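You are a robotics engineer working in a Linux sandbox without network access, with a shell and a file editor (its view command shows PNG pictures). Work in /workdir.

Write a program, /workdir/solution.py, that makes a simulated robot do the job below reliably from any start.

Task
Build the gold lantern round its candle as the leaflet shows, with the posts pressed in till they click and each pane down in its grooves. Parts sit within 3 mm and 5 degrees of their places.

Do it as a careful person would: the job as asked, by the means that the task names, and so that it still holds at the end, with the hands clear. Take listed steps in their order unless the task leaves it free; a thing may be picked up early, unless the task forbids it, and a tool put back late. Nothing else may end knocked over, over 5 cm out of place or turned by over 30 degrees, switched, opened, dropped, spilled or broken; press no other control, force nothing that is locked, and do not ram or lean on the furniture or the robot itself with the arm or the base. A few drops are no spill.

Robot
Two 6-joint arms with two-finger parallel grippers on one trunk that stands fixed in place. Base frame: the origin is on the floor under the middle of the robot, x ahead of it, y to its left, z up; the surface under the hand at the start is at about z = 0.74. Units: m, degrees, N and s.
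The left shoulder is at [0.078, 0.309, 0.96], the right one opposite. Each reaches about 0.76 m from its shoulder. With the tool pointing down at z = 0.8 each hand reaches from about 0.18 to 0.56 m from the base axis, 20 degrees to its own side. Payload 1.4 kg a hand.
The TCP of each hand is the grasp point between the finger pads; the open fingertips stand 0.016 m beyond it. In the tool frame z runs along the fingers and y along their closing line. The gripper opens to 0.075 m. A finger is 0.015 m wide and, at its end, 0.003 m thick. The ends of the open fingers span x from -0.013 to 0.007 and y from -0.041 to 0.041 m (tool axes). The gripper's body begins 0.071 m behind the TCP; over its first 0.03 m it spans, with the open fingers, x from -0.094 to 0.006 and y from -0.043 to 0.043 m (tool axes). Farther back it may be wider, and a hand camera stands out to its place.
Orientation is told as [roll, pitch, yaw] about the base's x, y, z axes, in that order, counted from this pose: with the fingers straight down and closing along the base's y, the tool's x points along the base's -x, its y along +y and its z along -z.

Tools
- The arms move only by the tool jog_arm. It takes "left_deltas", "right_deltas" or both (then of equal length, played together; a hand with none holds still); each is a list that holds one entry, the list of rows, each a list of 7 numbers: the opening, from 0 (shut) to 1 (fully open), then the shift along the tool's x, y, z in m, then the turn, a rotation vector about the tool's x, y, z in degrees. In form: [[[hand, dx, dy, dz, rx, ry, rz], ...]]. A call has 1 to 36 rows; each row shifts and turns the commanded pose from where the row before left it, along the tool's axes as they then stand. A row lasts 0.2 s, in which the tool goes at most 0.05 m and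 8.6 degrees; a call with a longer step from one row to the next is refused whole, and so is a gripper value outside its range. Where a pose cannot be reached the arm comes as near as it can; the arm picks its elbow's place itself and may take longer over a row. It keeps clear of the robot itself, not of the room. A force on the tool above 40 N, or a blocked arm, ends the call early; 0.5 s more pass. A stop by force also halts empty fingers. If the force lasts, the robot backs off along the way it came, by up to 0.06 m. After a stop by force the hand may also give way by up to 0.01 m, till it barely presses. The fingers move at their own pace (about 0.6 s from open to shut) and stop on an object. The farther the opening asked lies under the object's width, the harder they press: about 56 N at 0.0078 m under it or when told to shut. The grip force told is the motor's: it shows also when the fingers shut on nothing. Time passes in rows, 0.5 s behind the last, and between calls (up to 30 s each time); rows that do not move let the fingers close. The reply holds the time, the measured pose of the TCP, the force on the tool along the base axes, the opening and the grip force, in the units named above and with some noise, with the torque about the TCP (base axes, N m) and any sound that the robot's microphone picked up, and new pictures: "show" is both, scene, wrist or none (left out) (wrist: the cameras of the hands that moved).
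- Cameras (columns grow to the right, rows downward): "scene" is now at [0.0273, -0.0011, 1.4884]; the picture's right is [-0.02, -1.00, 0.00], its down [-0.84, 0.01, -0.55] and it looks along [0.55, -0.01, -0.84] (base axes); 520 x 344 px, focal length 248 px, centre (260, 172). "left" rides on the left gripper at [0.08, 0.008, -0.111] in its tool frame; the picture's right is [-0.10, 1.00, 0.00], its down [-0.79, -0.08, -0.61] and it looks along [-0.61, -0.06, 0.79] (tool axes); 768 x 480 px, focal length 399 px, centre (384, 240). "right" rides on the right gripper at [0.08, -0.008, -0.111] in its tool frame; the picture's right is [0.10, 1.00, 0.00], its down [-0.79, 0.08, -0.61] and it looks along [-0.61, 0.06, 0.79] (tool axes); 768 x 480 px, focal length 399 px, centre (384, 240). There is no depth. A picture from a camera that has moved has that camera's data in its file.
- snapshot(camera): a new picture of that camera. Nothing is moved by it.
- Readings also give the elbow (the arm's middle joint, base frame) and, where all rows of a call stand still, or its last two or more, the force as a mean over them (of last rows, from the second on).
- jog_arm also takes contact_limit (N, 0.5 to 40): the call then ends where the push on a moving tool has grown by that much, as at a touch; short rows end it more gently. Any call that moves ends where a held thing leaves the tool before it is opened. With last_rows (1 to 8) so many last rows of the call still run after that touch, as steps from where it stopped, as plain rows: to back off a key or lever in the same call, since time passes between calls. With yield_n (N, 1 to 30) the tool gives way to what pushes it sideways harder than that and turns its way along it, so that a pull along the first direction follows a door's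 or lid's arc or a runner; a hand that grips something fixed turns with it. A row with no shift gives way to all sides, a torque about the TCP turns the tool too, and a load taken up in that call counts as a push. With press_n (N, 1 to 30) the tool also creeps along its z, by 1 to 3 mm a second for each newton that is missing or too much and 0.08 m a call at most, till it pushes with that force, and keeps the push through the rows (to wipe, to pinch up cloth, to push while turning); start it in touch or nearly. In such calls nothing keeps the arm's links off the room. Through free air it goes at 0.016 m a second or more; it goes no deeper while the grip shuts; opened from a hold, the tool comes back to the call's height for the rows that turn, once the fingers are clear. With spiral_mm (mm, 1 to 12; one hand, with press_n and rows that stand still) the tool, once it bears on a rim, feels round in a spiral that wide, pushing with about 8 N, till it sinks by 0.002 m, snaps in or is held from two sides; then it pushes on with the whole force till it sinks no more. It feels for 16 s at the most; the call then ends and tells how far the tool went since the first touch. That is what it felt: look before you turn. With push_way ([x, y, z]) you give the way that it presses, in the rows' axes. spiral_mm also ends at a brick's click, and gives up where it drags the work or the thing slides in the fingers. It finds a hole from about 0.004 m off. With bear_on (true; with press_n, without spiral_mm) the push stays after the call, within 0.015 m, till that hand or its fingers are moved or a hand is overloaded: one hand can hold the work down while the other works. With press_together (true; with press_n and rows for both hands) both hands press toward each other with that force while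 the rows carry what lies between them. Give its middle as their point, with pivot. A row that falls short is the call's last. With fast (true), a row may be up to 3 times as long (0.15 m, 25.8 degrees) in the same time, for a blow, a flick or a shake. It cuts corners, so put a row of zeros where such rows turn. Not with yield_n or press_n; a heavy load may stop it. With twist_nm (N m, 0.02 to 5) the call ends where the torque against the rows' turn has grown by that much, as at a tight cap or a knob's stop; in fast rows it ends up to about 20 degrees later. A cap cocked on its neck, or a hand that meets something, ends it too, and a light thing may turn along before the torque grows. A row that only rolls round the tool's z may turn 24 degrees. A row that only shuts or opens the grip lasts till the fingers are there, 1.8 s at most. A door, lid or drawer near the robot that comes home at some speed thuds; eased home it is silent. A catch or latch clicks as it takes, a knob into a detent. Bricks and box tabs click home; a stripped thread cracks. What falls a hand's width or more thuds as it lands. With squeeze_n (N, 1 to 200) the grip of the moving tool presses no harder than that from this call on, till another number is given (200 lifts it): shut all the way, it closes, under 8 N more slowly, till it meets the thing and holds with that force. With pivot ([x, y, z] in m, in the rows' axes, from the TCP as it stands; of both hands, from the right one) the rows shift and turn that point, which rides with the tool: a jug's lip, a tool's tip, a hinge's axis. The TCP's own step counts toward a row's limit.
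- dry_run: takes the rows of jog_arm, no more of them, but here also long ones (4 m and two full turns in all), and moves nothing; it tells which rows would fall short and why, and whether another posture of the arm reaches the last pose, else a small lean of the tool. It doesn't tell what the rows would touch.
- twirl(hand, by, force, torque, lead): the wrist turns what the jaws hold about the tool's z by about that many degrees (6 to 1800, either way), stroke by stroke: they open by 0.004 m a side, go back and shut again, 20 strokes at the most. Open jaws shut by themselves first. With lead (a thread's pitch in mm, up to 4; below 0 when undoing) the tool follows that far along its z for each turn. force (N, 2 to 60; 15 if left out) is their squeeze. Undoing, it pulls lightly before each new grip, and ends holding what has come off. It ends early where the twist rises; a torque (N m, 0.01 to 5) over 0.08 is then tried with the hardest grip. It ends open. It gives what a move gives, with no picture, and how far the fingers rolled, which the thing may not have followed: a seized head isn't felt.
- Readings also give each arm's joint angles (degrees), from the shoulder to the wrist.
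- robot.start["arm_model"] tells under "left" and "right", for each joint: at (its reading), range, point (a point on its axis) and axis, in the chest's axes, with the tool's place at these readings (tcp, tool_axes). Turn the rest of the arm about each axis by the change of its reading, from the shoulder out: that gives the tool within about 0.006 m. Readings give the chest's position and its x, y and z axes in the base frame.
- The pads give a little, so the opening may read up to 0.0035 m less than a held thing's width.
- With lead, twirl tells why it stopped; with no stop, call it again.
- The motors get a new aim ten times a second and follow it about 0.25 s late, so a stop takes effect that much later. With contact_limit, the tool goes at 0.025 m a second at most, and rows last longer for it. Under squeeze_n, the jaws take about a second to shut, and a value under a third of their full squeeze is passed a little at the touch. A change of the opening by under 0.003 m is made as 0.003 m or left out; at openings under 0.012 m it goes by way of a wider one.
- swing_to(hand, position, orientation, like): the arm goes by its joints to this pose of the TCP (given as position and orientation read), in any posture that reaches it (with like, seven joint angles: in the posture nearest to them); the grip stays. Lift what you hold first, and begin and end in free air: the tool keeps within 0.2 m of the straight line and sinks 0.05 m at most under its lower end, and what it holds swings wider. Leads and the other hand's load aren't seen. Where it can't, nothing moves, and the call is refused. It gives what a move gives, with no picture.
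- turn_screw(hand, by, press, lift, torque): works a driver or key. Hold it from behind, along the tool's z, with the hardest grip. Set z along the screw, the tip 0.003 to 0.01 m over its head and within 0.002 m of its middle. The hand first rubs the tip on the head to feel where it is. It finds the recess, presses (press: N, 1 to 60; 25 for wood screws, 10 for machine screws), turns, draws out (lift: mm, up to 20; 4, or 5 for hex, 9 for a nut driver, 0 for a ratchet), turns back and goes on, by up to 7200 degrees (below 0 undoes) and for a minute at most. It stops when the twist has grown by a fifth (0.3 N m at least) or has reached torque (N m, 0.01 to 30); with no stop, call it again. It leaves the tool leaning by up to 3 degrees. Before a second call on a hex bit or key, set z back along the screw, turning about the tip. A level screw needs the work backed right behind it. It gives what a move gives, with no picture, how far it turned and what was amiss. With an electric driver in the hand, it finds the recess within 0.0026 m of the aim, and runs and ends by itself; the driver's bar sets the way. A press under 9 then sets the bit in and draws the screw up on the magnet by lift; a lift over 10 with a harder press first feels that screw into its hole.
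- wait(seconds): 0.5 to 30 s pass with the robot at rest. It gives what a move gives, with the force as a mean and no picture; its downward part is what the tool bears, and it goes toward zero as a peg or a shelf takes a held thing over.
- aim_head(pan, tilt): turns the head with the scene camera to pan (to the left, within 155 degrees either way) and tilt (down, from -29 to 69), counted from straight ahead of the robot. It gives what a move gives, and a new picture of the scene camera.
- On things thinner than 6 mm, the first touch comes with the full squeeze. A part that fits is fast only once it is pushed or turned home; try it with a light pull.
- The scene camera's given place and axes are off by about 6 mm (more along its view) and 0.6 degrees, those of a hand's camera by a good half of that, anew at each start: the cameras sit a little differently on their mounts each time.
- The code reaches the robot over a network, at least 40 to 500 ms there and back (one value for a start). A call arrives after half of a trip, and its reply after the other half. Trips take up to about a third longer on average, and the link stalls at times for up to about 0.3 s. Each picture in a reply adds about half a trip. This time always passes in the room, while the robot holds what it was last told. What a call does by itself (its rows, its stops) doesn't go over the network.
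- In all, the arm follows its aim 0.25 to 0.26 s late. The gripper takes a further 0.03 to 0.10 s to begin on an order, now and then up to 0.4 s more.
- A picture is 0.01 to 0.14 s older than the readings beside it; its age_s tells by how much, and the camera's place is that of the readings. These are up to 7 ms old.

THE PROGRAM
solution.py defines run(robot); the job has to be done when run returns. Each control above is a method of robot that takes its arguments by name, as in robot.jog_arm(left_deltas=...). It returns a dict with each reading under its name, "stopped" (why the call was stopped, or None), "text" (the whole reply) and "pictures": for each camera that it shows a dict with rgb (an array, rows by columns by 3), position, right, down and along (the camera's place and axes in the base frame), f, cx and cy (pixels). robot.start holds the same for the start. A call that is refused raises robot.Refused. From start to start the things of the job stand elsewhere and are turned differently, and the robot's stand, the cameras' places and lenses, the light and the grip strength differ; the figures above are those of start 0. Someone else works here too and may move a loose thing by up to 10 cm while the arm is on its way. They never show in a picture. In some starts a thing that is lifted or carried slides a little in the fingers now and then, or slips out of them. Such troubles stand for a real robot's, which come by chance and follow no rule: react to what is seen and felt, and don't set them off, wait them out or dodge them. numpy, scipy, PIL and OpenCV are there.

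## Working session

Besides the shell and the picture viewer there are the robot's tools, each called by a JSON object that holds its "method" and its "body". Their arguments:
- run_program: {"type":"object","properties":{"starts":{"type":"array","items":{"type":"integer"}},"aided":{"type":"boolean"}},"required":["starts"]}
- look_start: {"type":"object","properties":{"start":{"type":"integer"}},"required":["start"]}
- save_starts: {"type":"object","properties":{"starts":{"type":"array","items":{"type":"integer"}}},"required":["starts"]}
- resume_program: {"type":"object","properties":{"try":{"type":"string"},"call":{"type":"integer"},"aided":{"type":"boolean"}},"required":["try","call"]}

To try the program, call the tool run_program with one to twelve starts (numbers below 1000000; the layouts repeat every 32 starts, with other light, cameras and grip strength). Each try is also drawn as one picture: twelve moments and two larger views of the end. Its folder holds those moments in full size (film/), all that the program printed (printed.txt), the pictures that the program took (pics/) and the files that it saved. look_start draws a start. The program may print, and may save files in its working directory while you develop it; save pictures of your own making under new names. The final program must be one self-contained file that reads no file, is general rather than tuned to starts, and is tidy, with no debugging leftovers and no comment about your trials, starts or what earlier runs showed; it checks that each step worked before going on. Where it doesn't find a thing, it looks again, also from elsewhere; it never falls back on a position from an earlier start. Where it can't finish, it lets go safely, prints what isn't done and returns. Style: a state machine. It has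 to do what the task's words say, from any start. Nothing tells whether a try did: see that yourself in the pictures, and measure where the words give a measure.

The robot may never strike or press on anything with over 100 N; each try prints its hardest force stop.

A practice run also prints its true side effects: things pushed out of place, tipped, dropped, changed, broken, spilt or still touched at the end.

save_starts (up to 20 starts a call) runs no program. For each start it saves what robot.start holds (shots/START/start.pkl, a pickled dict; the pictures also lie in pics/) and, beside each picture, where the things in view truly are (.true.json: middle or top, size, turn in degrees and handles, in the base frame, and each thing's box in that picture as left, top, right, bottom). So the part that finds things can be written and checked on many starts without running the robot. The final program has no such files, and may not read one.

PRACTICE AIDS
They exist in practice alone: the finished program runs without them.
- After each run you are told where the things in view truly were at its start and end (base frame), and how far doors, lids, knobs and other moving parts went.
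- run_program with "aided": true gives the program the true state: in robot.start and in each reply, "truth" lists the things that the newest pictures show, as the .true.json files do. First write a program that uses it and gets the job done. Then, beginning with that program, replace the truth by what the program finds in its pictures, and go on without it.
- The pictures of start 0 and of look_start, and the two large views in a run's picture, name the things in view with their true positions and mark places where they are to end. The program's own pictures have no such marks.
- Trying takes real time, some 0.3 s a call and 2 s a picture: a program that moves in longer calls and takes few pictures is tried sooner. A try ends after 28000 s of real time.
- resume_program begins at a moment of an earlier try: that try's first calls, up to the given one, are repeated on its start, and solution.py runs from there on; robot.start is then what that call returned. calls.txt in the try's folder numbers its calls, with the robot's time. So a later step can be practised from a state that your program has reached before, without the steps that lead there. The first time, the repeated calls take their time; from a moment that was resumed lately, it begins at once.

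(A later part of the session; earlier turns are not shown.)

View /workdir/view/a.png

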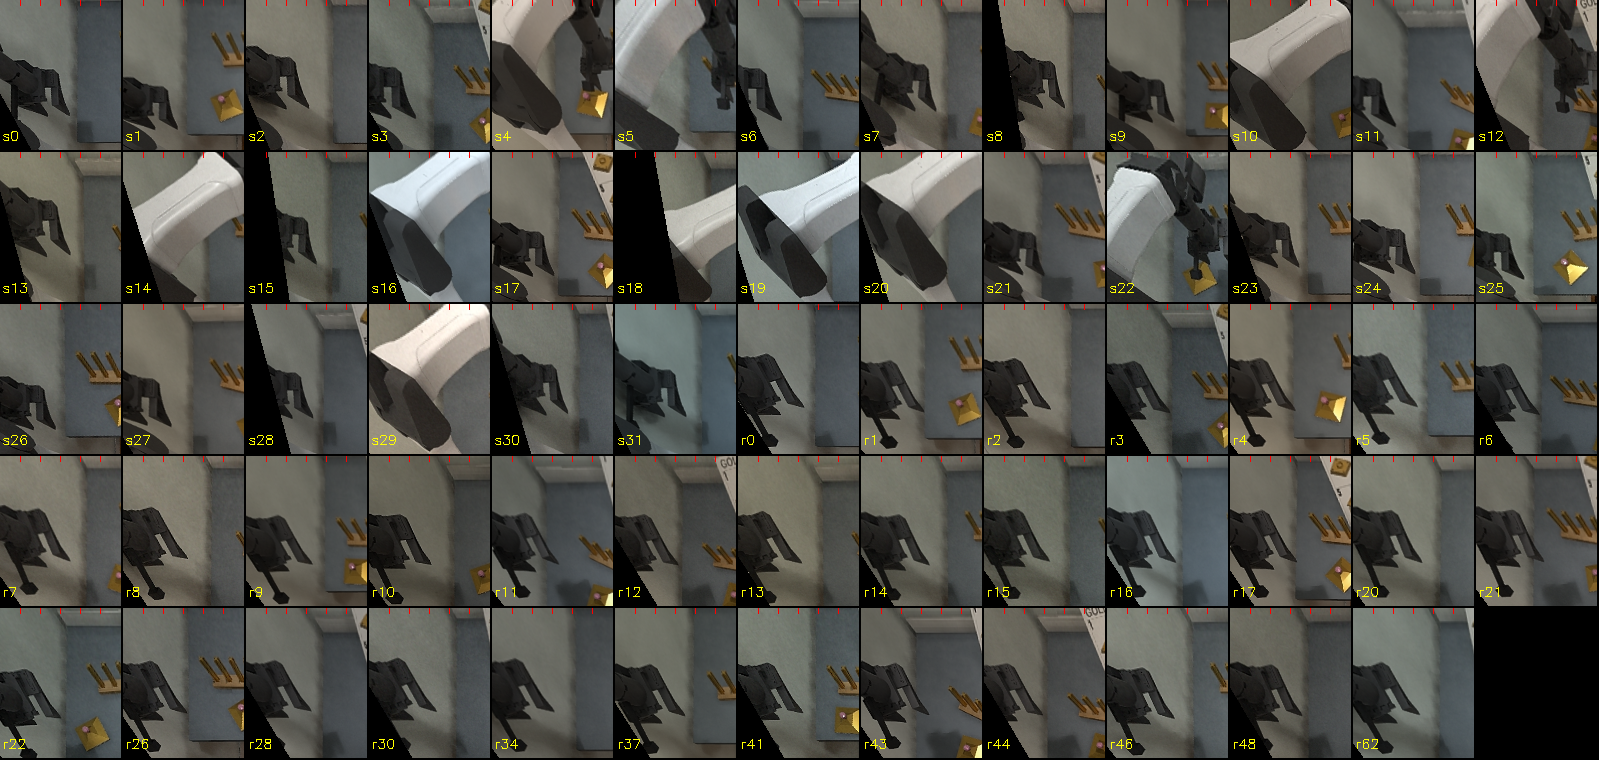

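```bash
cd /workdir; cat src/00_head.py src/10_geometry.py src/12_kinematics.py src/24_parts.py src/26_bulk.py
```

```text
import contextlib
import itertools

import cv2
import numpy as np
from scipy.sparse.csgraph import dijkstra
from scipy.spatial import ConvexHull
from scipy.spatial.transform import Rotation

TABLE = 0.74

# --------------------------------------------------------------------------
# Rigid geometry. Poses are 4 x 4 matrices in metres; angles are in degrees.
# --------------------------------------------------------------------------
X, Y, Z = np.eye(3)


def rot(vector):
    """Rotation matrix of a rotation vector in degrees."""
    return cv2.Rodrigues(np.radians(np.asarray(vector, float)))[0]


def rotvec(R):
    return Rotation.from_matrix(R).as_rotvec(degrees=True)


def pose(R=np.eye(3), t=(0, 0, 0)):
    T = np.eye(4)
    T[:3, :3], T[:3, 3] = R, t
    return T


def shift(x=0.0, y=0.0, z=0.0):
    return pose(t=(x, y, z))


def spin(degrees):
    return pose(rot(Z * degrees))


def inv(T):
    return pose(T[:3, :3].T, -T[:3, :3].T @ T[:3, 3])


def carry(T, points):
    return np.asarray(points, float) @ T[:3, :3].T + T[:3, 3]


def nudge(x):
    """Small pose from three shifts in mm and three turns in degrees."""
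    return pose(rot(x[3:6]), np.asarray(x[:3], float) / 1000)


def offset(T):
    """The inverse of nudge."""
    return np.r_[T[:3, 3] * 1000, rotvec(T[:3, :3])]


def about(point, T):
    """The motion T, done with its origin at a point."""
    return pose(t=point) @ T @ pose(t=-np.asarray(point))


def standing(x, y, yaw, z):
    return pose(rot(Z * yaw), (x, y, z))


def yaw_of(T):
    return np.degrees(np.arctan2(T[1, 0], T[0, 0]))


def lean_of(T):
    return np.degrees(np.arccos(np.clip(T[2, 2], -1, 1)))


def bearing(v):
    return np.degrees(np.arctan2(v[1], v[0]))


def heading(degrees):
    return rot(Z * degrees)[:, 0]


def wrap(degrees, period=360.0):
    return (degrees + period / 2) % period - period / 2


def norm(v):
    return float(np.linalg.norm(v))


def unit(v):
    return np.asarray(v, float) / norm(v)


def blend(A, B, part):
    """The pose that lies a part of the straight way from A to B."""
    turn = rotvec(A[:3, :3].T @ B[:3, :3])
    return pose(A[:3, :3] @ rot(turn * part), A[:3, 3] + (B[:3, 3] - A[:3, 3]) * part)


# --------------------------------------------------------------------------
# The arms' kinematics, for many postures at once
# --------------------------------------------------------------------------
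SIDES = {"left": 1, "right": -1}
DOWN = pose(np.diag([-1.0, 1, -1]))
JOINT_LOW = np.array([-148, -88, 20, -88, 2, -118.0])
JOINT_HIGH = np.array([173, 118, 175, 88, 178, 118.0])
JOINT_AXES = (2, 1, 1, 1, 0, 2)
UPPER_ARM, FOREARM, ELBOW_OFFSET, WRIST_LINK = 0.264, 0.245, 0.06, 0.074
HAND_TO_TCP = shift(-0.044, 0, -0.1663) @ DOWN


def arm_foot(side):
    return np.array([0.06, 0.3 * SIDES[side], 0.96])


def tool_pose(point, yaw, tilt=0.0):
    """Fingers down, then tilted to point along the heading yaw."""
    return pose(rot(Z * yaw) @ rot(-Y * tilt), point) @ DOWN


def turns(axis, degrees):
    T = np.tile(np.eye(4), (len(degrees), 1, 1))
    a, b = (axis + 1) % 3, (axis + 2) % 3
    T[:, a, a] = T[:, b, b] = np.cos(np.radians(degrees))
    T[:, b, a] = np.sin(np.radians(degrees))
    T[:, a, b] = -T[:, b, a]
    return T


def joint_signs(side):
    s = SIDES[side]
    return np.array([-s, 1, 1, 1, s, s])


def arm_frames(side, q):
    """The frames of the six joints and of the tool, for each row of q."""
    angles = (np.atleast_2d(q) - [0, 0, 0, 180, 90, 0]) * joint_signs(side)
    links = (pose(t=arm_foot(side)), shift(0.02), shift(z=UPPER_ARM), shift(-ELBOW_OFFSET, 0, FOREARM),
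             shift(z=-WRIST_LINK), np.eye(4))
    frames = [np.eye(4)]
    for link, axis, angle in zip(links, JOINT_AXES, angles.T):
        frames.append(frames[-1] @ link @ turns(axis, angle))
    return np.stack(frames[1:] + [frames[-1] @ HAND_TO_TCP], 1)


def joint_angles(side, tools):
    """Joint angles for tool poses; out of reach, those of the stretched arm."""
    s, hands = SIDES[side], np.reshape(tools, (-1, 4, 4)) @ inv(HAND_TO_TCP)
    w = hands[:, :3, 3] - arm_foot(side)
    swing = np.degrees(np.arctan2(w[:, 1], w[:, 0]))
    hands = turns(2, -swing) @ hands
    pitch = np.arctan2(hands[:, 0, 2], hands[:, 2, 2])
    sideways = -np.degrees(np.arcsin(np.clip(hands[:, 1, 2], -1, 1)))
    out = np.hypot(w[:, 0], w[:, 1]) - 0.02 + WRIST_LINK * np.sin(pitch)
    up = w[:, 2] + WRIST_LINK * np.cos(pitch)
    lower = np.hypot(FOREARM, ELBOW_OFFSET)
    bend = np.arccos(np.clip((out ** 2 + up ** 2 - UPPER_ARM ** 2 - lower ** 2) / (2 * UPPER_ARM * lower), -1, 1))
    shoulder = np.degrees(np.arctan2(out, up) - np.arctan2(lower * np.sin(bend), UPPER_ARM + lower * np.cos(bend)))
    elbow = np.degrees(bend + np.arctan2(ELBOW_OFFSET, FOREARM))
    hands = turns(0, -sideways) @ turns(1, -np.degrees(pitch)) @ hands
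    roll = np.degrees(np.arctan2(hands[:, 1, 0], hands[:, 0, 0]))
    wrist = wrap(np.degrees(pitch) - shoulder - elbow + 180)
    return np.stack([-s * swing, shoulder, elbow, wrist, 90 + s * sideways, s * roll], 1)


def joint_room(q):
    """Degrees left to the nearest joint limit."""
    return np.minimum(q - JOINT_LOW, JOINT_HIGH - q).min(-1)


def outreach(frames):
    """How far the wrist is in front of the first joint's axis. Near that axis the posture is ambiguous."""
    return ((frames[:, 5, :3, 3] - frames[:, 0, :3, 3]) * frames[:, 0, :3, 0]).sum(1)


def joint_torques(side, frames, points, force):
    """What a force at a point asks of each joint, in N m."""
    axes = np.stack([frames[:, joint, :3, axis] for joint, axis in enumerate(JOINT_AXES)], 1)
    return (axes * np.cross(points[:, None] - frames[:, :6, :3, 3], force)).sum(2) * joint_signs(side)


def weight_torques(side, q):
    """Roughly what the arm's own weight asks of each joint."""
    frames = arm_frames(side, q)
    places = frames[:, :, :3, 3]
    masses = ((1, 1.0, (places[:, 1] + places[:, 2]) / 2), (2, 1.0, (places[:, 2] + places[:, 3]) / 2),
              (3, 0.45, places[:, 4]), (5, 0.9, places[:, 5] - 0.056 * frames[:, 5, :3, 2]))
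    return sum(joint_torques(side, frames, at, -9.8 * mass * Z) * (np.arange(6) <= link) for link, mass, at in masses)



def base_shape():
    side = [line((-63, 63, 19.8), (63, 63, 19.8), 4.5), line((-67.6, 67.6, 1.3), (67.6, 67.6, 1.3), 6),
            line((63, 63, 6), (63, 63, 19.8)), outline(corners(6.35, 6.35, 20, 48, 48), 3)]
    rings = [circle(24.85, 29, 36), circle(22.3, 29, 36), circle(24.9, 20, 36)]
    solids = [block(67.6, 67.6, 1, 5), block(63, 63, 5, 19.8), cylinder(24.85, 20, 29)]
    return Shape(solids, [fourfold(np.vstack(side))] + rings, warm=True)


def post_shape():
    """Its origin is at the shoulder, where the tenon begins."""
    low, high, top = (corners(r, r, z, 5.75, 5.75) for r, z in ((3.25, 0), (3.25, 116), (2, 120)))
    ribs = [hull(np.array(low + high + top) @ rot(Z * 90 * k)) for k in range(4)]
    side = [line(low[k], high[k], 8, 3) for k in (1, 2, 3)]
    side += [line(a, b, 9, 1) for a, b in ((top[1], top[2]), (top[2], top[3]), (low[1], low[2]), (low[2], low[3]),
                                          (high[2], top[2]), ((-2.5, 5, 120), (2.5, 5, 120)))]
    side += [line((6, 6, -1), (6, 6, -10), 2.5), line((-4.2, 4.2, -13), (4.2, 4.2, -13), 2.5)]
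    tenon = hull(corners(6, 6, 0) + corners(6, 6, -10) + corners(4.2, 4.2, -13))
    return Shape(ribs + [block(5, 5, 0, 120), tenon], [fourfold(np.vstack(side))], warm=True)


def pane_shape():
    """Its origin is at the middle of its lower edge, which runs along x."""
    def node(i, j):
        return 35.3 * i, 0, 3.2 + 37 * j
    wires = [line(node(i, 0), node(i, 3), 7, 4) for i in (-1, 1)]
    wires += [line(node(-1, j), node(1, j), 7, 4) for j in (0, 3)]
    wires += [line(node(i + 0.5, j + 0.5), node(i + a, j + b), 20, 7)
              for i in (-1, 0) for j in range(3) for a in (0, 1) for b in (0, 1)]
    wires = np.vstack(wires)

    def wire_flanks(eye):
        way = np.cross(wires[:, 3:], eye - wires[:, :3])
        way = np.hstack([way / np.linalg.norm(way, axis=1)[:, None] * 0.00115, 0 * way])
        near = wires + [0, np.sign(eye[1]) * 0.0021, 0, 0, 0, 0]
        facing = abs(unit(eye - [0, 0, 0.06])[1]) > 0.2
        return np.vstack([near + way, near - way]) if facing else np.zeros((0, 6))
    return Shape([block(42.4, 2, 0, 117)], box_edges(42.4, 2, 0, 117, 4.5), wire_flanks)


def roof_shape():
    levels = [(63.1, 0), (63.6, 10.6), (30, 24), (10.9, 40)]
    side = [line((-a, a, z), (a, a, z), 5) for a, z in levels]
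    side += [line((a, a, z), (b, b, w)) for (a, z), (b, w) in zip(levels, levels[1:])]
    rings = [corners(a, a, z) for a, z in levels]
    ball = np.vstack([round_points(13.6 * np.cos(k), 58.7 + 13.6 * np.sin(k), 8) for k in (-1.2, -0.4, 0.4, 1.2)])

    def ball_outline(eye):
        centre = Z * 0.0587
        way = unit(eye - centre)
        across = unit(np.cross(way, Z))
        R, ring = np.stack([across, np.cross(way, across), way]), circle(14.1, 0, 20)
        return np.hstack([ring[:, :3] @ R + centre, ring[:, 3:] @ R])
    solids = [hull(rings[0] + rings[1] + rings[2]), hull(rings[2] + rings[3]), hull(ball)]
    return Shape(solids, [fourfold(np.vstack(side))], ball_outline, warm=True, faint=True)


def candle_shape():
    return Shape([cylinder(20, 0, 61.5), cylinder(3.5, 61.5, 80)], [circle(20, 0, 36), circle(20, 61.5, 36)],
                 lambda eye: np.vstack([flanks(20, 0, 61.5, eye), flanks(3, 63, 77, eye, 1.5)]))


def block_shape(half_x, half_y, height):
    return Shape([block(half_x, half_y, 0, height)], box_edges(half_x, half_y, 0, height, 6), warm=True)


SHAPES = {"base": base_shape(), "post": post_shape(), "pane": pane_shape(), "roof": roof_shape(),
          "candle": candle_shape(), "post block": block_shape(115, 28, 19.7),
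          "pane block": block_shape(55, 95, 25.7)}
# --------------------------------------------------------------------------
# Bulk, for keeping clear: boxes for what stands, balls for what moves
# --------------------------------------------------------------------------
def lattice(xs, ys, zs):
    return np.array(list(itertools.product(xs, ys, zs)), float)


def border(half_x, half_y, z, step):
    points = corners(half_x, half_y, z)
    return np.vstack([line(a, b, step, 0)[:-1, :3] for a, b in zip(points, points[1:] + points[:1])]) * 1000


def balls(*groups):
    """Rows of centre and radius in m, from groups of (points, radius) in mm."""
    return np.vstack([np.c_[np.reshape(points, (-1, 3)), np.full(np.size(points) // 3, r)] for points, r in groups]) / 1000


# Half length, half width, bottom, top and corner radius, in mm.
BOXES = {"base": [(68, 68, 0, 5, 0), (65, 65, 5, 20, 0), (25, 25, 20, 29, 25)],
         "candle": [(20, 20, 0, 62, 20), (4, 4, 62, 80, 4)],
         "post": [(9, 9, -13, 120, 0)],
         "pane": [(42.5, 2, 0, 117, 0)],
         "roof": [(63.5, 63.5, 0, 12, 0), (48, 48, 12, 22, 0), (28, 28, 22, 31, 0), (16, 16, 31, 41, 0),
                  (13, 13, 41, 72, 13)],
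         "post block": [(115, 28, 0, 20, 0)],
         "pane block": [(55, 95, 0, 26, 0)],
         "leaflet": [(218, 31, 0, 302, 0)],
         "platform": [(160, 440, 0, 45, 0), (35, 40, 45, 700, 30)]}
BALLS = {"base": balls((border(58, 58, 10, 17), 10)),
         "candle": balls((lattice([0], [0], (20, 45, 60)), 20), (round_points(16, 4, 8), 4)),
         "post": balls((lattice([0], [0], range(8, 115, 15)), 12), ((0, 0, -6), 7)),
         "pane": balls((border(40, 56, 0, 12)[:, [0, 2, 1]] + [0, 0, 58.5], 2.5),
                       (lattice((-20, 0, 20), [0], (20, 45, 70)), 2.5)),
         "roof": balls((border(57, 57, 6, 15), 6), (lattice((-30, 0, 30), (-30, 0, 30), [12]), 12)),
         "post block": balls((border(105, 18, 10, 18), 10)),
         "pane block": balls((border(42, 82, 13, 20), 13))}
PLATFORM = shift(z=0.85)
PLATFORM_SHAPE = Shape([block(150, 440, -100, 12)])
HAND_BALLS = balls((lattice((-79, -56, -33, -9), (-30, 0, 30), [-86]), 19), (lattice([-44], [0], (-120, -160)), 36),
                   ((84, 0, -122), 30), ((45, 0, -128), 20), ((12, 0, -122), 20))
FINGER_BALLS = balls(([(5.2, 1.4, 14), (-3.4, 1.4, 14)], 1.6), (lattice((4.5, -3, -11), [2.2], [5]), 2.4),
                     (lattice((3.8, -7, -18), [3], [-4]), 3.2), (lattice((3, -10, -24), [4], [-13]), 4.2),
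                     (lattice((0, -16, -33), [7], [-25]), 7), (lattice((-3, -22, -42), [11], [-40]), 10),
                     (lattice((-6, -28, -50), [14], [-56]), 13))
LIMB_BALLS = {1: balls((lattice([0], [0], (70, 135, 200)), 42)),
              2: balls(((0, 0, 0), 55), (lattice([-60], [0], (45, 95, 145, 195, 245)), 38)),
              3: balls(((0, 0, -65), 42))}
LIMB_SHAPES = {1: Shape([block(40, 40, 0, 290)]), 2: Shape([block(36, 36, -10, 275, x=-55)]),
               3: Shape([block(40, 36, -105, 30)]),
               6: Shape([block(34, 34, -195, -101, x=-44), block(50, 24, -145, -113, x=58)])}


def moved_balls(T, rows):
    """Balls carried by one pose or by many."""
    centres = rows[:, :3] @ np.swapaxes(T[..., :3, :3], -1, -2) + T[..., None, :3, 3]
    return np.concatenate([centres, np.broadcast_to(rows[:, 3:], centres.shape[:-1] + (1,))], -1)


def arm_balls(frames, opening, load=()):
    """The balls of an arm in many postures; load is given in the tool's frame."""
    finger = FINGER_BALLS + [0, opening / 2, 0, 0]
    hand = np.vstack([HAND_BALLS, finger, finger * [1, -1, 1, 1], *load])
    return np.concatenate([moved_balls(frames[:, link], rows) for link, rows in [*LIMB_BALLS.items(), (6, hand)]], 1)


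def self_gaps(side, rows):
    """How far the hand, among an arm's balls, is from that arm's foot and upper arm."""
    hand = rows[..., sum(map(len, LIMB_BALLS.values())):, :]
    foot = np.broadcast_to(np.c_[arm_foot(side) - np.outer((0, 0.05), Z), (0.06, 0.06)], rows.shape[:-2] + (2, 4))
    near = np.concatenate([foot, rows[..., :len(LIMB_BALLS[1]), :]], -2)
    spans = np.linalg.norm(hand[..., :, None, :3] - near[..., None, :, :3], axis=-1)
    return (spans - hand[..., :, None, 3] - near[..., None, :, 3]).min((-1, -2)) - 0.008


def shunned(rows):
    """An arm's balls as the other arm has to treat them: fewer, and larger."""
    rows = rows.reshape(-1, 4)
    return rows[(rows[:, 3] > 0.0095) | (rows[:, 3] < 0.002)] + [0, 0, 0, 0.024]


class Obstacles:
    """The table, things given as (kind, pose), and balls. For the arm of a given side, its own body counts too."""

    def __init__(self, things, other_balls=(), table=True, side=None):
        self.things, self.balls = things, other_balls
        self.floor, self.side = TABLE if table else 0.0, side

    def gaps(self, rows):
        """The least gap for each set of balls."""
        centres, radii = rows[..., :3], rows[..., 3]
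        gaps = centres[..., 2] - self.floor
        for kind, T in self.things:
            local = (centres - T[:3, 3]) @ T[:3, :3] * 1000
            for half_x, half_y, low, high, radius in BOXES[kind]:
                x, y = np.abs(local[..., 0]) - half_x + radius, np.abs(local[..., 1]) - half_y + radius
                flat = np.hypot(np.maximum(x, 0), np.maximum(y, 0)) + np.minimum(np.maximum(x, y), 0) - radius
                up = np.abs(local[..., 2] - (low + high) / 2) - (high - low) / 2
                gap = np.hypot(np.maximum(flat, 0), np.maximum(up, 0)) + np.minimum(np.maximum(flat, up), 0)
                gaps = np.minimum(gaps, gap / 1000)
        for ball in self.balls:
            gaps = np.minimum(gaps, np.sqrt(((centres - ball[:3]) ** 2).sum(-1)) - ball[3])
        return np.minimum((gaps - radii).min(-1), self_gaps(self.side, rows) if self.side else 1.0)
```

```bash
cd /workdir; cat src/32_search.py src/40_arm.py src/44_route.py
```

```text
# --------------------------------------------------------------------------
# Searching the whole table for a thing by its colours
# --------------------------------------------------------------------------
CELL = 0.004
SEARCH_X, SEARCH_Y = np.arange(0.2, 0.83, CELL), np.arange(-0.59, 0.59, CELL)
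LEANING = pose(rot(-X * 27))


def ramp(values, zero, one):
    return np.clip((values - zero) / (one - zero), 0, 1)


def colour_maps(view):
    """How much each pixel has the colour of each material, judged against the table."""
    spots = np.array([(x, y, TABLE) for x in np.arange(0.26, 0.62, 0.01) for y in np.arange(-0.4, 0.4, 0.01)])
    pixels = view.pixels(carry(inv(view.camera.pose()), spots))
    pixels = pixels[view.inside(pixels)]
    tints = sample(view.tints, pixels[None])[0] if len(pixels) > 50 else view.tints[::9, ::9].reshape(-1, 3)
    tints = tints[tints[:, 2] >= np.percentile(tints[:, 2], 90) - 0.9]
    table = np.median(tints[tints[:, 0] <= np.median(tints[:, 0])], 0)
    warm, rosy, light = cv2.split(view.tints - table)
    gold = ramp(rosy, -0.15, -0.3) * ramp(warm, 0.35, 0.6)
    pink = ramp(rosy, 0.0, 0.08) * ramp(warm, 0.12, 0.28)
    wood = ramp(warm, 0.28, 0.42) * (1 - gold) * (1 - pink)
    cream = ramp(light, 0.15, 0.4) * ramp(warm, 0.08, 0.16) * ramp(warm, 0.5, 0.35)
    bare = ramp(np.abs(warm), 0.25, 0.15) * ramp(light, -0.9, -0.6)
    wax = ramp(light, -0.4, 0.0) * ramp(warm, 0.08, 0.16) * ramp(warm, 0.5, 0.35) * (1 - pink)
    paper = ramp(light, 0.1, 0.7) * ramp(warm, 0.5, 0.3)
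    return {"gold": gold, "pink": pink, "wood": wood, "cream": cream, "wax": wax, "bare": bare, "paper": paper,
            "trellis": np.maximum(pink, gold / 2), "tinted": ramp(warm, 0.15, 0.35)}


def table_edge(view):
    """How near the robot the table is seen to reach."""
    xs, ys = np.arange(0.36, 0.19, -0.003), np.arange(-0.4, 0.4, 0.005)
    spots = lattice(xs, ys, [TABLE]).reshape(len(xs), -1, 3)
    bare = sample(colour_maps(view)["bare"], view.pixels(carry(inv(view.camera.pose()), spots))).mean(1)
    return xs[np.append(bare[:-1] > 0.2, False).argmin()]


def colour_pattern(kind):
    """Groups of points (mm) on and round a thing, each with a colour and a
    weight, which is negative where that colour should not be."""
    ball = lattice((-6, 6), (-6, 6), (58,))
    if kind == "base":
        return [("gold", 0.5, border(56, 56, 20, 28)), ("gold", 0.5, lattice((-30, 0, 30), (-30, 0, 30), (20,))),
                ("gold", -0.7, border(78, 78, 10, 30)), ("pink", -1.0, ball)]
    if kind == "roof":
        return [("gold", 0.6, border(54, 54, 12, 27)), ("pink", 0.4, ball), ("gold", -0.7, border(74, 74, 5, 30))]
    if kind == "candle":
        return [("cream", 1.0, np.vstack([round_points(11, z, 6) for z in (40, 60)])),
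                ("cream", -1.0, round_points(45, 40, 16))]
    if kind == "post":
        return [("gold", 1.0, lattice((0,), (0,), range(0, 121, 12))),
                ("gold", -0.9, lattice((-20, 20), (-20, 20), range(0, 121, 24)))]
    if kind == "pane":
        return [("pink", 1.0, lattice((-30, -10, 10, 30), (0,), range(12, 110, 19))),
                ("tinted", -0.7, lattice((-55, 55), (0,), range(0, 121, 24))),
                ("tinted", -0.3, lattice((-30, 0, 30), (0,), (-12, 130)))]
    half_x, half_y, height = {"post block": (115, 28, 20), "pane block": (55, 95, 26)}[kind]
    return [("tinted", 0.5, border(half_x - 8, half_y - 8, height, 25)),
            ("wood", 0.5, border(half_x - 8, half_y - 8, height, 25)),
            ("wood", -0.7, border(half_x + 12, half_y + 12, height / 2, 25))]


def colour_search(view, pattern, yaws, count):
    """The likeliest places on the table for a pattern: (score, x, y, yaw)."""
    maps, back, layers = colour_maps(view), inv(view.camera.pose()), {}
    pad = int(max(np.linalg.norm(points[:, :2], axis=1).max() for _, _, points in pattern) / 1000 / CELL) + 1
    rows, columns = len(SEARCH_X), len(SEARCH_Y)
    xs, ys = (axis[0] + CELL * np.arange(-pad, len(axis) + pad) for axis in (SEARCH_X, SEARCH_Y))
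    grid = np.stack(np.meshgrid(xs, ys, [TABLE], indexing="ij"), -1)[:, :, 0]
    scores = np.zeros((len(yaws), rows, columns), np.float32)
    for colour, weight, points in pattern:
        for point in points:
            key = colour, round(point[2] / 5) * 0.005
            if key not in layers:
                pixels = view.pixels(carry(back, grid + Z * key[1]))
                layers[key] = (sample(maps[colour], pixels) * view.inside(pixels)).astype(np.float32)
            for score, yaw in zip(scores, yaws):
                i, j = np.rint((rot(Z * yaw) @ point)[:2] / 1000 / CELL).astype(int) + pad
                score += layers[key][i:i + rows, j:j + columns] * (weight / len(points))
    found = []
    for _ in range(count):
        k, i, j = np.unravel_index(scores.argmax(), scores.shape)
        found.append((float(scores[k, i, j]), SEARCH_X[i], SEARCH_Y[j], yaws[k]))
        scores[:, max(i - 10, 0):i + 11, max(j - 10, 0):j + 11] = -1
    return found


def find_leaflet(view):
    """The leaflet as an obstacle, in a list that is empty if it does not show."""
    def rim(half_width, low):
        points = np.vstack([lattice(range(-200, 201, 25), [0], [low]),
                            lattice((-half_width, half_width), [0], range(20, 280, 25))])
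        return carry(LEANING, points)

    picture = carry(LEANING, lattice((115, 140, 165), [0], (30, 55, 80)))
    pattern = [("paper", 1.0, rim(202, 8)), ("paper", -1.0, rim(224, -14)), ("gold", 0.3, picture)]
    return [("leaflet", standing(x, y, yaw, TABLE) @ LEANING @ shift(y=0.025))
            for score, x, y, yaw in colour_search(view, pattern, np.arange(-120, -59, 3), 1)
            if score > 0.45 and x > 0.48]


# --------------------------------------------------------------------------
# An arm: where it truly is, and how to move it
# --------------------------------------------------------------------------
FULL_OPENING = 0.075
SAG = np.array([0, 0.07, 0.03, 0.6, 0.6, 0])
STIFFNESS = np.radians([80, 80, 80, 10, 10, 10])
PLAY = doubt(0.9, 0.9, 0.3, 0.3)


class Trouble(Exception):
    """A step did not work out."""


def distance(A, B):
    """How far apart poses are, a turn counting as it would at 0.2 m."""
    cosine = ((A[..., :3, :3] * B[..., :3, :3]).sum((-1, -2)) - 1) / 2
    return np.linalg.norm(A[..., :3, 3] - B[..., :3, 3], axis=-1) + 0.2 * np.arccos(np.clip(cosine, -1, 1))


def miss(A, B):
    """How far a part is from a pose. Sideways counts most."""
    x, y, z, *turn = offset(inv(B) @ A)
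    return norm([x, y, z / 2, *np.multiply(turn, 0.6)]) / 1000


class Arm(Node):
    """The estimated values are the joints' offsets and sag, the shift and lean
    of the arm's foot, and some play at the tool that changes as the arm moves."""

    def __init__(self, robot, belief, side):
        super().__init__(belief, np.r_[1.2, 1.2, 1.2, 2.5, 2.5, 2.5, 0, 0.07, 0.1, 0.4, 0.6, 0, 8, 8, 8, 1, 1, 0, PLAY])
        self.robot, self.side = robot, side
        self.halted, self.clicks, self.weight = None, 0, 0.0
        self.handling, self.source, self.lifted = None, None, None
        self.play = slice(self.slots.stop - 6, self.slots.stop)
        self.hear(robot.start)
        self.aim, self.lead, self.asked_opening = self.read, np.eye(4), min(self.opening, FULL_OPENING)
        twist = self.slope()
        belief.expect_small((twist[:3] + np.cross(twist[3:].T, self.point()).T) * 1000, 6.0)
        picture = robot.start["pictures"][side]
        self.told_mount = inv(self.read) @ camera_pose(picture)
        self.camera = Node(belief, np.zeros(6), self.true_mount(picture))
        self.camera.parent = self

    def true_mount(self, picture):
        """The camera's place on the hand, from where it sees the fingers."""
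        belief = Belief()
        nominal = pose(self.told_mount[:3, :3], (0.0805, 0.008 * SIDES[self.side], -0.1105))
        camera = Node(belief, doubt(4, 4, 0.3, 0.3), nominal)
        fingers = Thing(belief, "fingers", gripper_shape(self.side, self.opening)[1])
        fit = fit_edges(belief, [View(picture, camera)], [fingers], list)
        return camera.pose() if fit.share() > 0.6 else nominal

    def hear(self, reply):
        R = Rotation.from_euler("xyz", reply[self.side + "_orientation"], degrees=True).as_matrix()
        self.read = pose(R, reply[self.side + "_position"]) @ DOWN
        self.opening = reply[self.side + "_opening"]

    def view(self):
        picture = self.robot.snapshot(camera=self.side)["pictures"][self.side]
        self.read = camera_pose(picture) @ inv(self.told_mount)
        self.belief.loosen(self.play, PLAY * 0.2)
        return View(picture, self.camera)

    def joints(self):
        return joint_angles(self.side, self.read)[0]

    def frames(self, q, x=None):
        """The true frames for joint readings."""
        x = self.belief.x[self.slots] if x is None else x
        bent = q + x[:6] + (SAG + x[6:12]) * weight_torques(self.side, q)
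        frames = about(arm_foot(self.side), nudge(x[12:18])) @ arm_frames(self.side, bent)
        frames[:, 6] = frames[:, 6] @ nudge(x[18:])
        return frames

    def balls(self):
        return shunned(arm_balls(self.frames(self.joints()), self.opening))

    def relative(self, x):
        key = self.read.tobytes() + x.tobytes()
        if getattr(self, "key", None) != key:
            self.key, self.tool = key, self.frames(self.joints(), x)[0, 6]
        return self.tool

    def joints_for(self, goals):
        """The joint readings at which the tool is truly at these poses."""
        q = joint_angles(self.side, goals)
        for _ in range(3):
            q = joint_angles(self.side, arm_frames(self.side, q)[:, 6] @ np.linalg.inv(self.frames(q)[:, 6]) @ goals)
        return q

    def rows(self, chain):
        return [[self.asked_opening / FULL_OPENING] + (offset(inv(a) @ b) / np.repeat([1000, 1], 3)).tolist()
                for a, b in zip(chain, chain[1:])]

    def allowed(self, aims):
        """Whether the robot would follow these commands."""
        rows = self.rows([self.aim] + list(aims)[::-(len(aims) // 36 + 1)][::-1])
        return "fall short" not in self.robot.dry_run(**{self.side + "_deltas": [rows]})["text"]

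    def send(self, aims, step=0.045):
        """Command these poses in turn, in rows no longer than step."""
        before, chain = self.joints(), [self.aim]
        for aim in aims:
            start = chain[-1]
            count = int(max(distance(start, aim) / step, norm(offset(inv(start) @ aim)[3:]) / 8.3)) + 1
            chain += [blend(start, aim, (k + 1) / count) for k in range(count)]
        rows = self.rows(chain)
        for first in range(0, len(rows), 36):
            reply = self.robot.jog_arm(**{self.side + "_deltas": [rows[first:first + 36]]})
            self.hear(reply)
            self.clicks += "snap" in reply["text"]
            self.aim = chain[min(first + 36, len(rows))]
            self.halted = reply["stopped"] or ("out of reach" if "out of reach" in reply["text"] else None)
            if self.halted:
                self.aim, self.lead = self.read, np.eye(4)
                break
        keep = 0.95 * np.exp(-norm(self.joints() - before) / 40)
        self.belief.loosen(self.play, PLAY * np.sqrt(1 - keep ** 2), keep)

    def bent(self, q, thrust):
        """The posture to command so that the soft joints, at the readings q, bear the load and exert a thrust."""
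        frames = arm_frames(self.side, q)
        return q + joint_torques(self.side, frames, frames[:, 6, :3, 3], Z * self.weight + thrust) / STIFFNESS

    def aims_for(self, q, thrust=0.0):
        return arm_frames(self.side, self.bent(q, thrust))[:, 6]

    def move(self, goals, step=0.012, thrust=0.0):
        """Go straight to a true pose, or through several. The command leads by what friction has lately asked for."""
        q = self.joints_for(goals)
        if joint_room(q).min() < -5:
            raise Trouble(f"the {self.side} arm cannot reach there")
        self.send(self.lead @ self.aims_for(q, thrust), step)
        if self.halted:
            raise Trouble(f"the {self.side} arm was halted: {self.halted}")

    def steer(self, goal, step=0.008, thrust=0.0):
        """Move, and learn from the miss for the next move."""
        self.move(goal, step, thrust)
        self.lead = blend(np.eye(4), goal @ inv(self.pose()), 0.5) @ self.lead

    def settle(self, goal, tolerance, part=np.eye(4)):
        """Steer till a part, given in the tool's frame, is close enough to where it should be."""
        for _ in range(8):
            if miss(self.pose() @ part, goal @ part) < tolerance:
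                break
            self.steer(goal)

    def relax(self):
        """Stop pushing."""
        self.lead, aims = np.eye(4), self.aims_for(self.joints())
        if distance(self.aim, aims[0]) > 0.003:
            self.send(aims, 0.02)

    def holds(self, width):
        return max(0.0015, width - 0.004) < self.opening < width + 0.002

    def grip(self, opening):
        self.asked_opening = min(opening, FULL_OPENING)
        self.send([self.aim] * 2)


# --------------------------------------------------------------------------
# Routes through free air
# --------------------------------------------------------------------------
def way_points(side, ends, random):
    """Ever more postures to go by: none, those over and behind both ends, then random ones round the way."""
    yield ends[:0]
    lengths = np.arange(0.03, 0.17, 0.03) + random.uniform(-0.01, 0.01)
    yield joint_angles(side, [tool for T in arm_frames(side, ends)[:, 6] for k in lengths
                              for tool in (shift(z=k) @ T, T @ shift(z=-k / 2))])
    for count in (25, 60, 120):
        q = ends[0] + (ends[1] - ends[0]) * random.choice([0, 0.1, 0.3, 0.5, 0.7, 0.9, 1], (count, 1))
        scatter = random.normal(size=(count, 6)) * random.uniform(0.2, 1.2, (count, 1))
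        tools = arm_frames(side, q)[:, 6]
        tools[:, :3, 3] += np.c_[scatter[:, :2], np.abs(scatter[:, 2])] * 0.07
        yield np.vstack([q + scatter * [10, 22, 22, 25, 12, 12], joint_angles(side, tools)])


def find_route(arm, goal, obstacles, opening, load, margin, random):
    """Legs that lead from the arm's posture to the goal with a margin to everything, or None.
    A leg is closely spaced joint readings and the gap at each. A load is kept low, over the table."""
    ends = np.array([arm.joints(), goal])
    frames = arm.frames(ends)
    end_balls, end_tools = arm_balls(frames, opening, load), frames[:, 6]
    end_gaps = obstacles.gaps(end_balls) - 0.001
    extent = (np.abs(end_balls[..., :2]) + end_balls[..., 3:]).max((0, 1))
    bounds = np.maximum(extent + 0.015, (0.53, 0.56))
    nearest = min(end_tools[:, 0, 3].min() - 0.015, 0.34) if load else 0.0
    innermost, highest = min(outreach(frames).min() - 0.005, 0.1), max(end_tools[:, 2, 3].max() + 0.05, 1.15)

    def check(q):
        frames = arm.frames(q)
        rows = arm_balls(frames, opening, load)
        gaps = obstacles.gaps(rows)
        needed = np.minimum(margin, (end_gaps + 0.2 * distance(frames[:, 6, None], end_tools)).min(1))
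        within = (np.abs(rows[..., :2]) + rows[..., 3:] < bounds).all((1, 2)) & (frames[:, 6, 0, 3] > nearest)
        within &= (outreach(frames) > innermost) & (frames[:, 6, 2, 3] < highest)
        return gaps, (gaps >= needed) & within

    def leg(a, b):
        q = np.linspace(a, b, int(np.abs(b - a) @ [0.6, 0.6, 0.5, 0.4, 0.4, 0.2] / 0.45) + 2)[1:]
        if check(q[::len(q) // 8 + 1])[1].all():
            gaps, free = check(q)
            return (q, gaps) if free.all() else None

    nodes, tried = ends, {}
    for extra in way_points(arm.side, ends, random):
        extra = np.vstack([ends, extra[joint_room(extra) > 1]])
        nodes = np.vstack([nodes, extra[2:][check(extra)[1][2:]]])
        tools = arm.frames(nodes)[:, 6]
        heights = np.maximum(tools[:, 2, 3] - end_tools[:, 2, 3].min(), 0) * bool(load)
        costs = distance(tools[:, None], tools) * (1 + 4 * (heights[:, None] + heights)) + 0.03
        for (a, b), found in tried.items():
            costs[a, b] = costs[a, b] if found else 99
        for _ in range(200):
            lengths, before = dijkstra(costs, indices=0, return_predecessors=True)
            if lengths[1] > 50:
                break
            order = [1]
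            while order[0]:
                order.insert(0, before[order[0]])
            for a, b in zip(order, order[1:]):
                if (a, b) not in tried:
                    tried[a, b] = leg(nodes[a], nodes[b])
                if not tried[a, b]:
                    costs[a, b] = 99
                    break
            else:
                return [tried[pair] for pair in zip(order, order[1:])]
    return None


def paced(arm, legs):
    """Poses to command, one a row: slower at corners and where the gap is small."""
    aims = [arm.aim]
    for q, gaps in legs:
        tools = arm.aims_for(q)
        left = np.minimum(distance(tools, aims[-1]), distance(tools, tools[-1]))
        steps = np.clip(np.minimum(gaps, 0.012 + 0.7 * left), 0.008, 0.04)
        for k, T in enumerate(tools):
            ahead = tools[min(k + 1, len(tools) - 1)]
            turn = norm(rotvec(aims[-1][:3, :3].T @ ahead[:3, :3]))
            if k == len(tools) - 1 or distance(aims[-1], ahead) > steps[k] or turn > 8:
                aims.append(T)
    return aims[1:]
```

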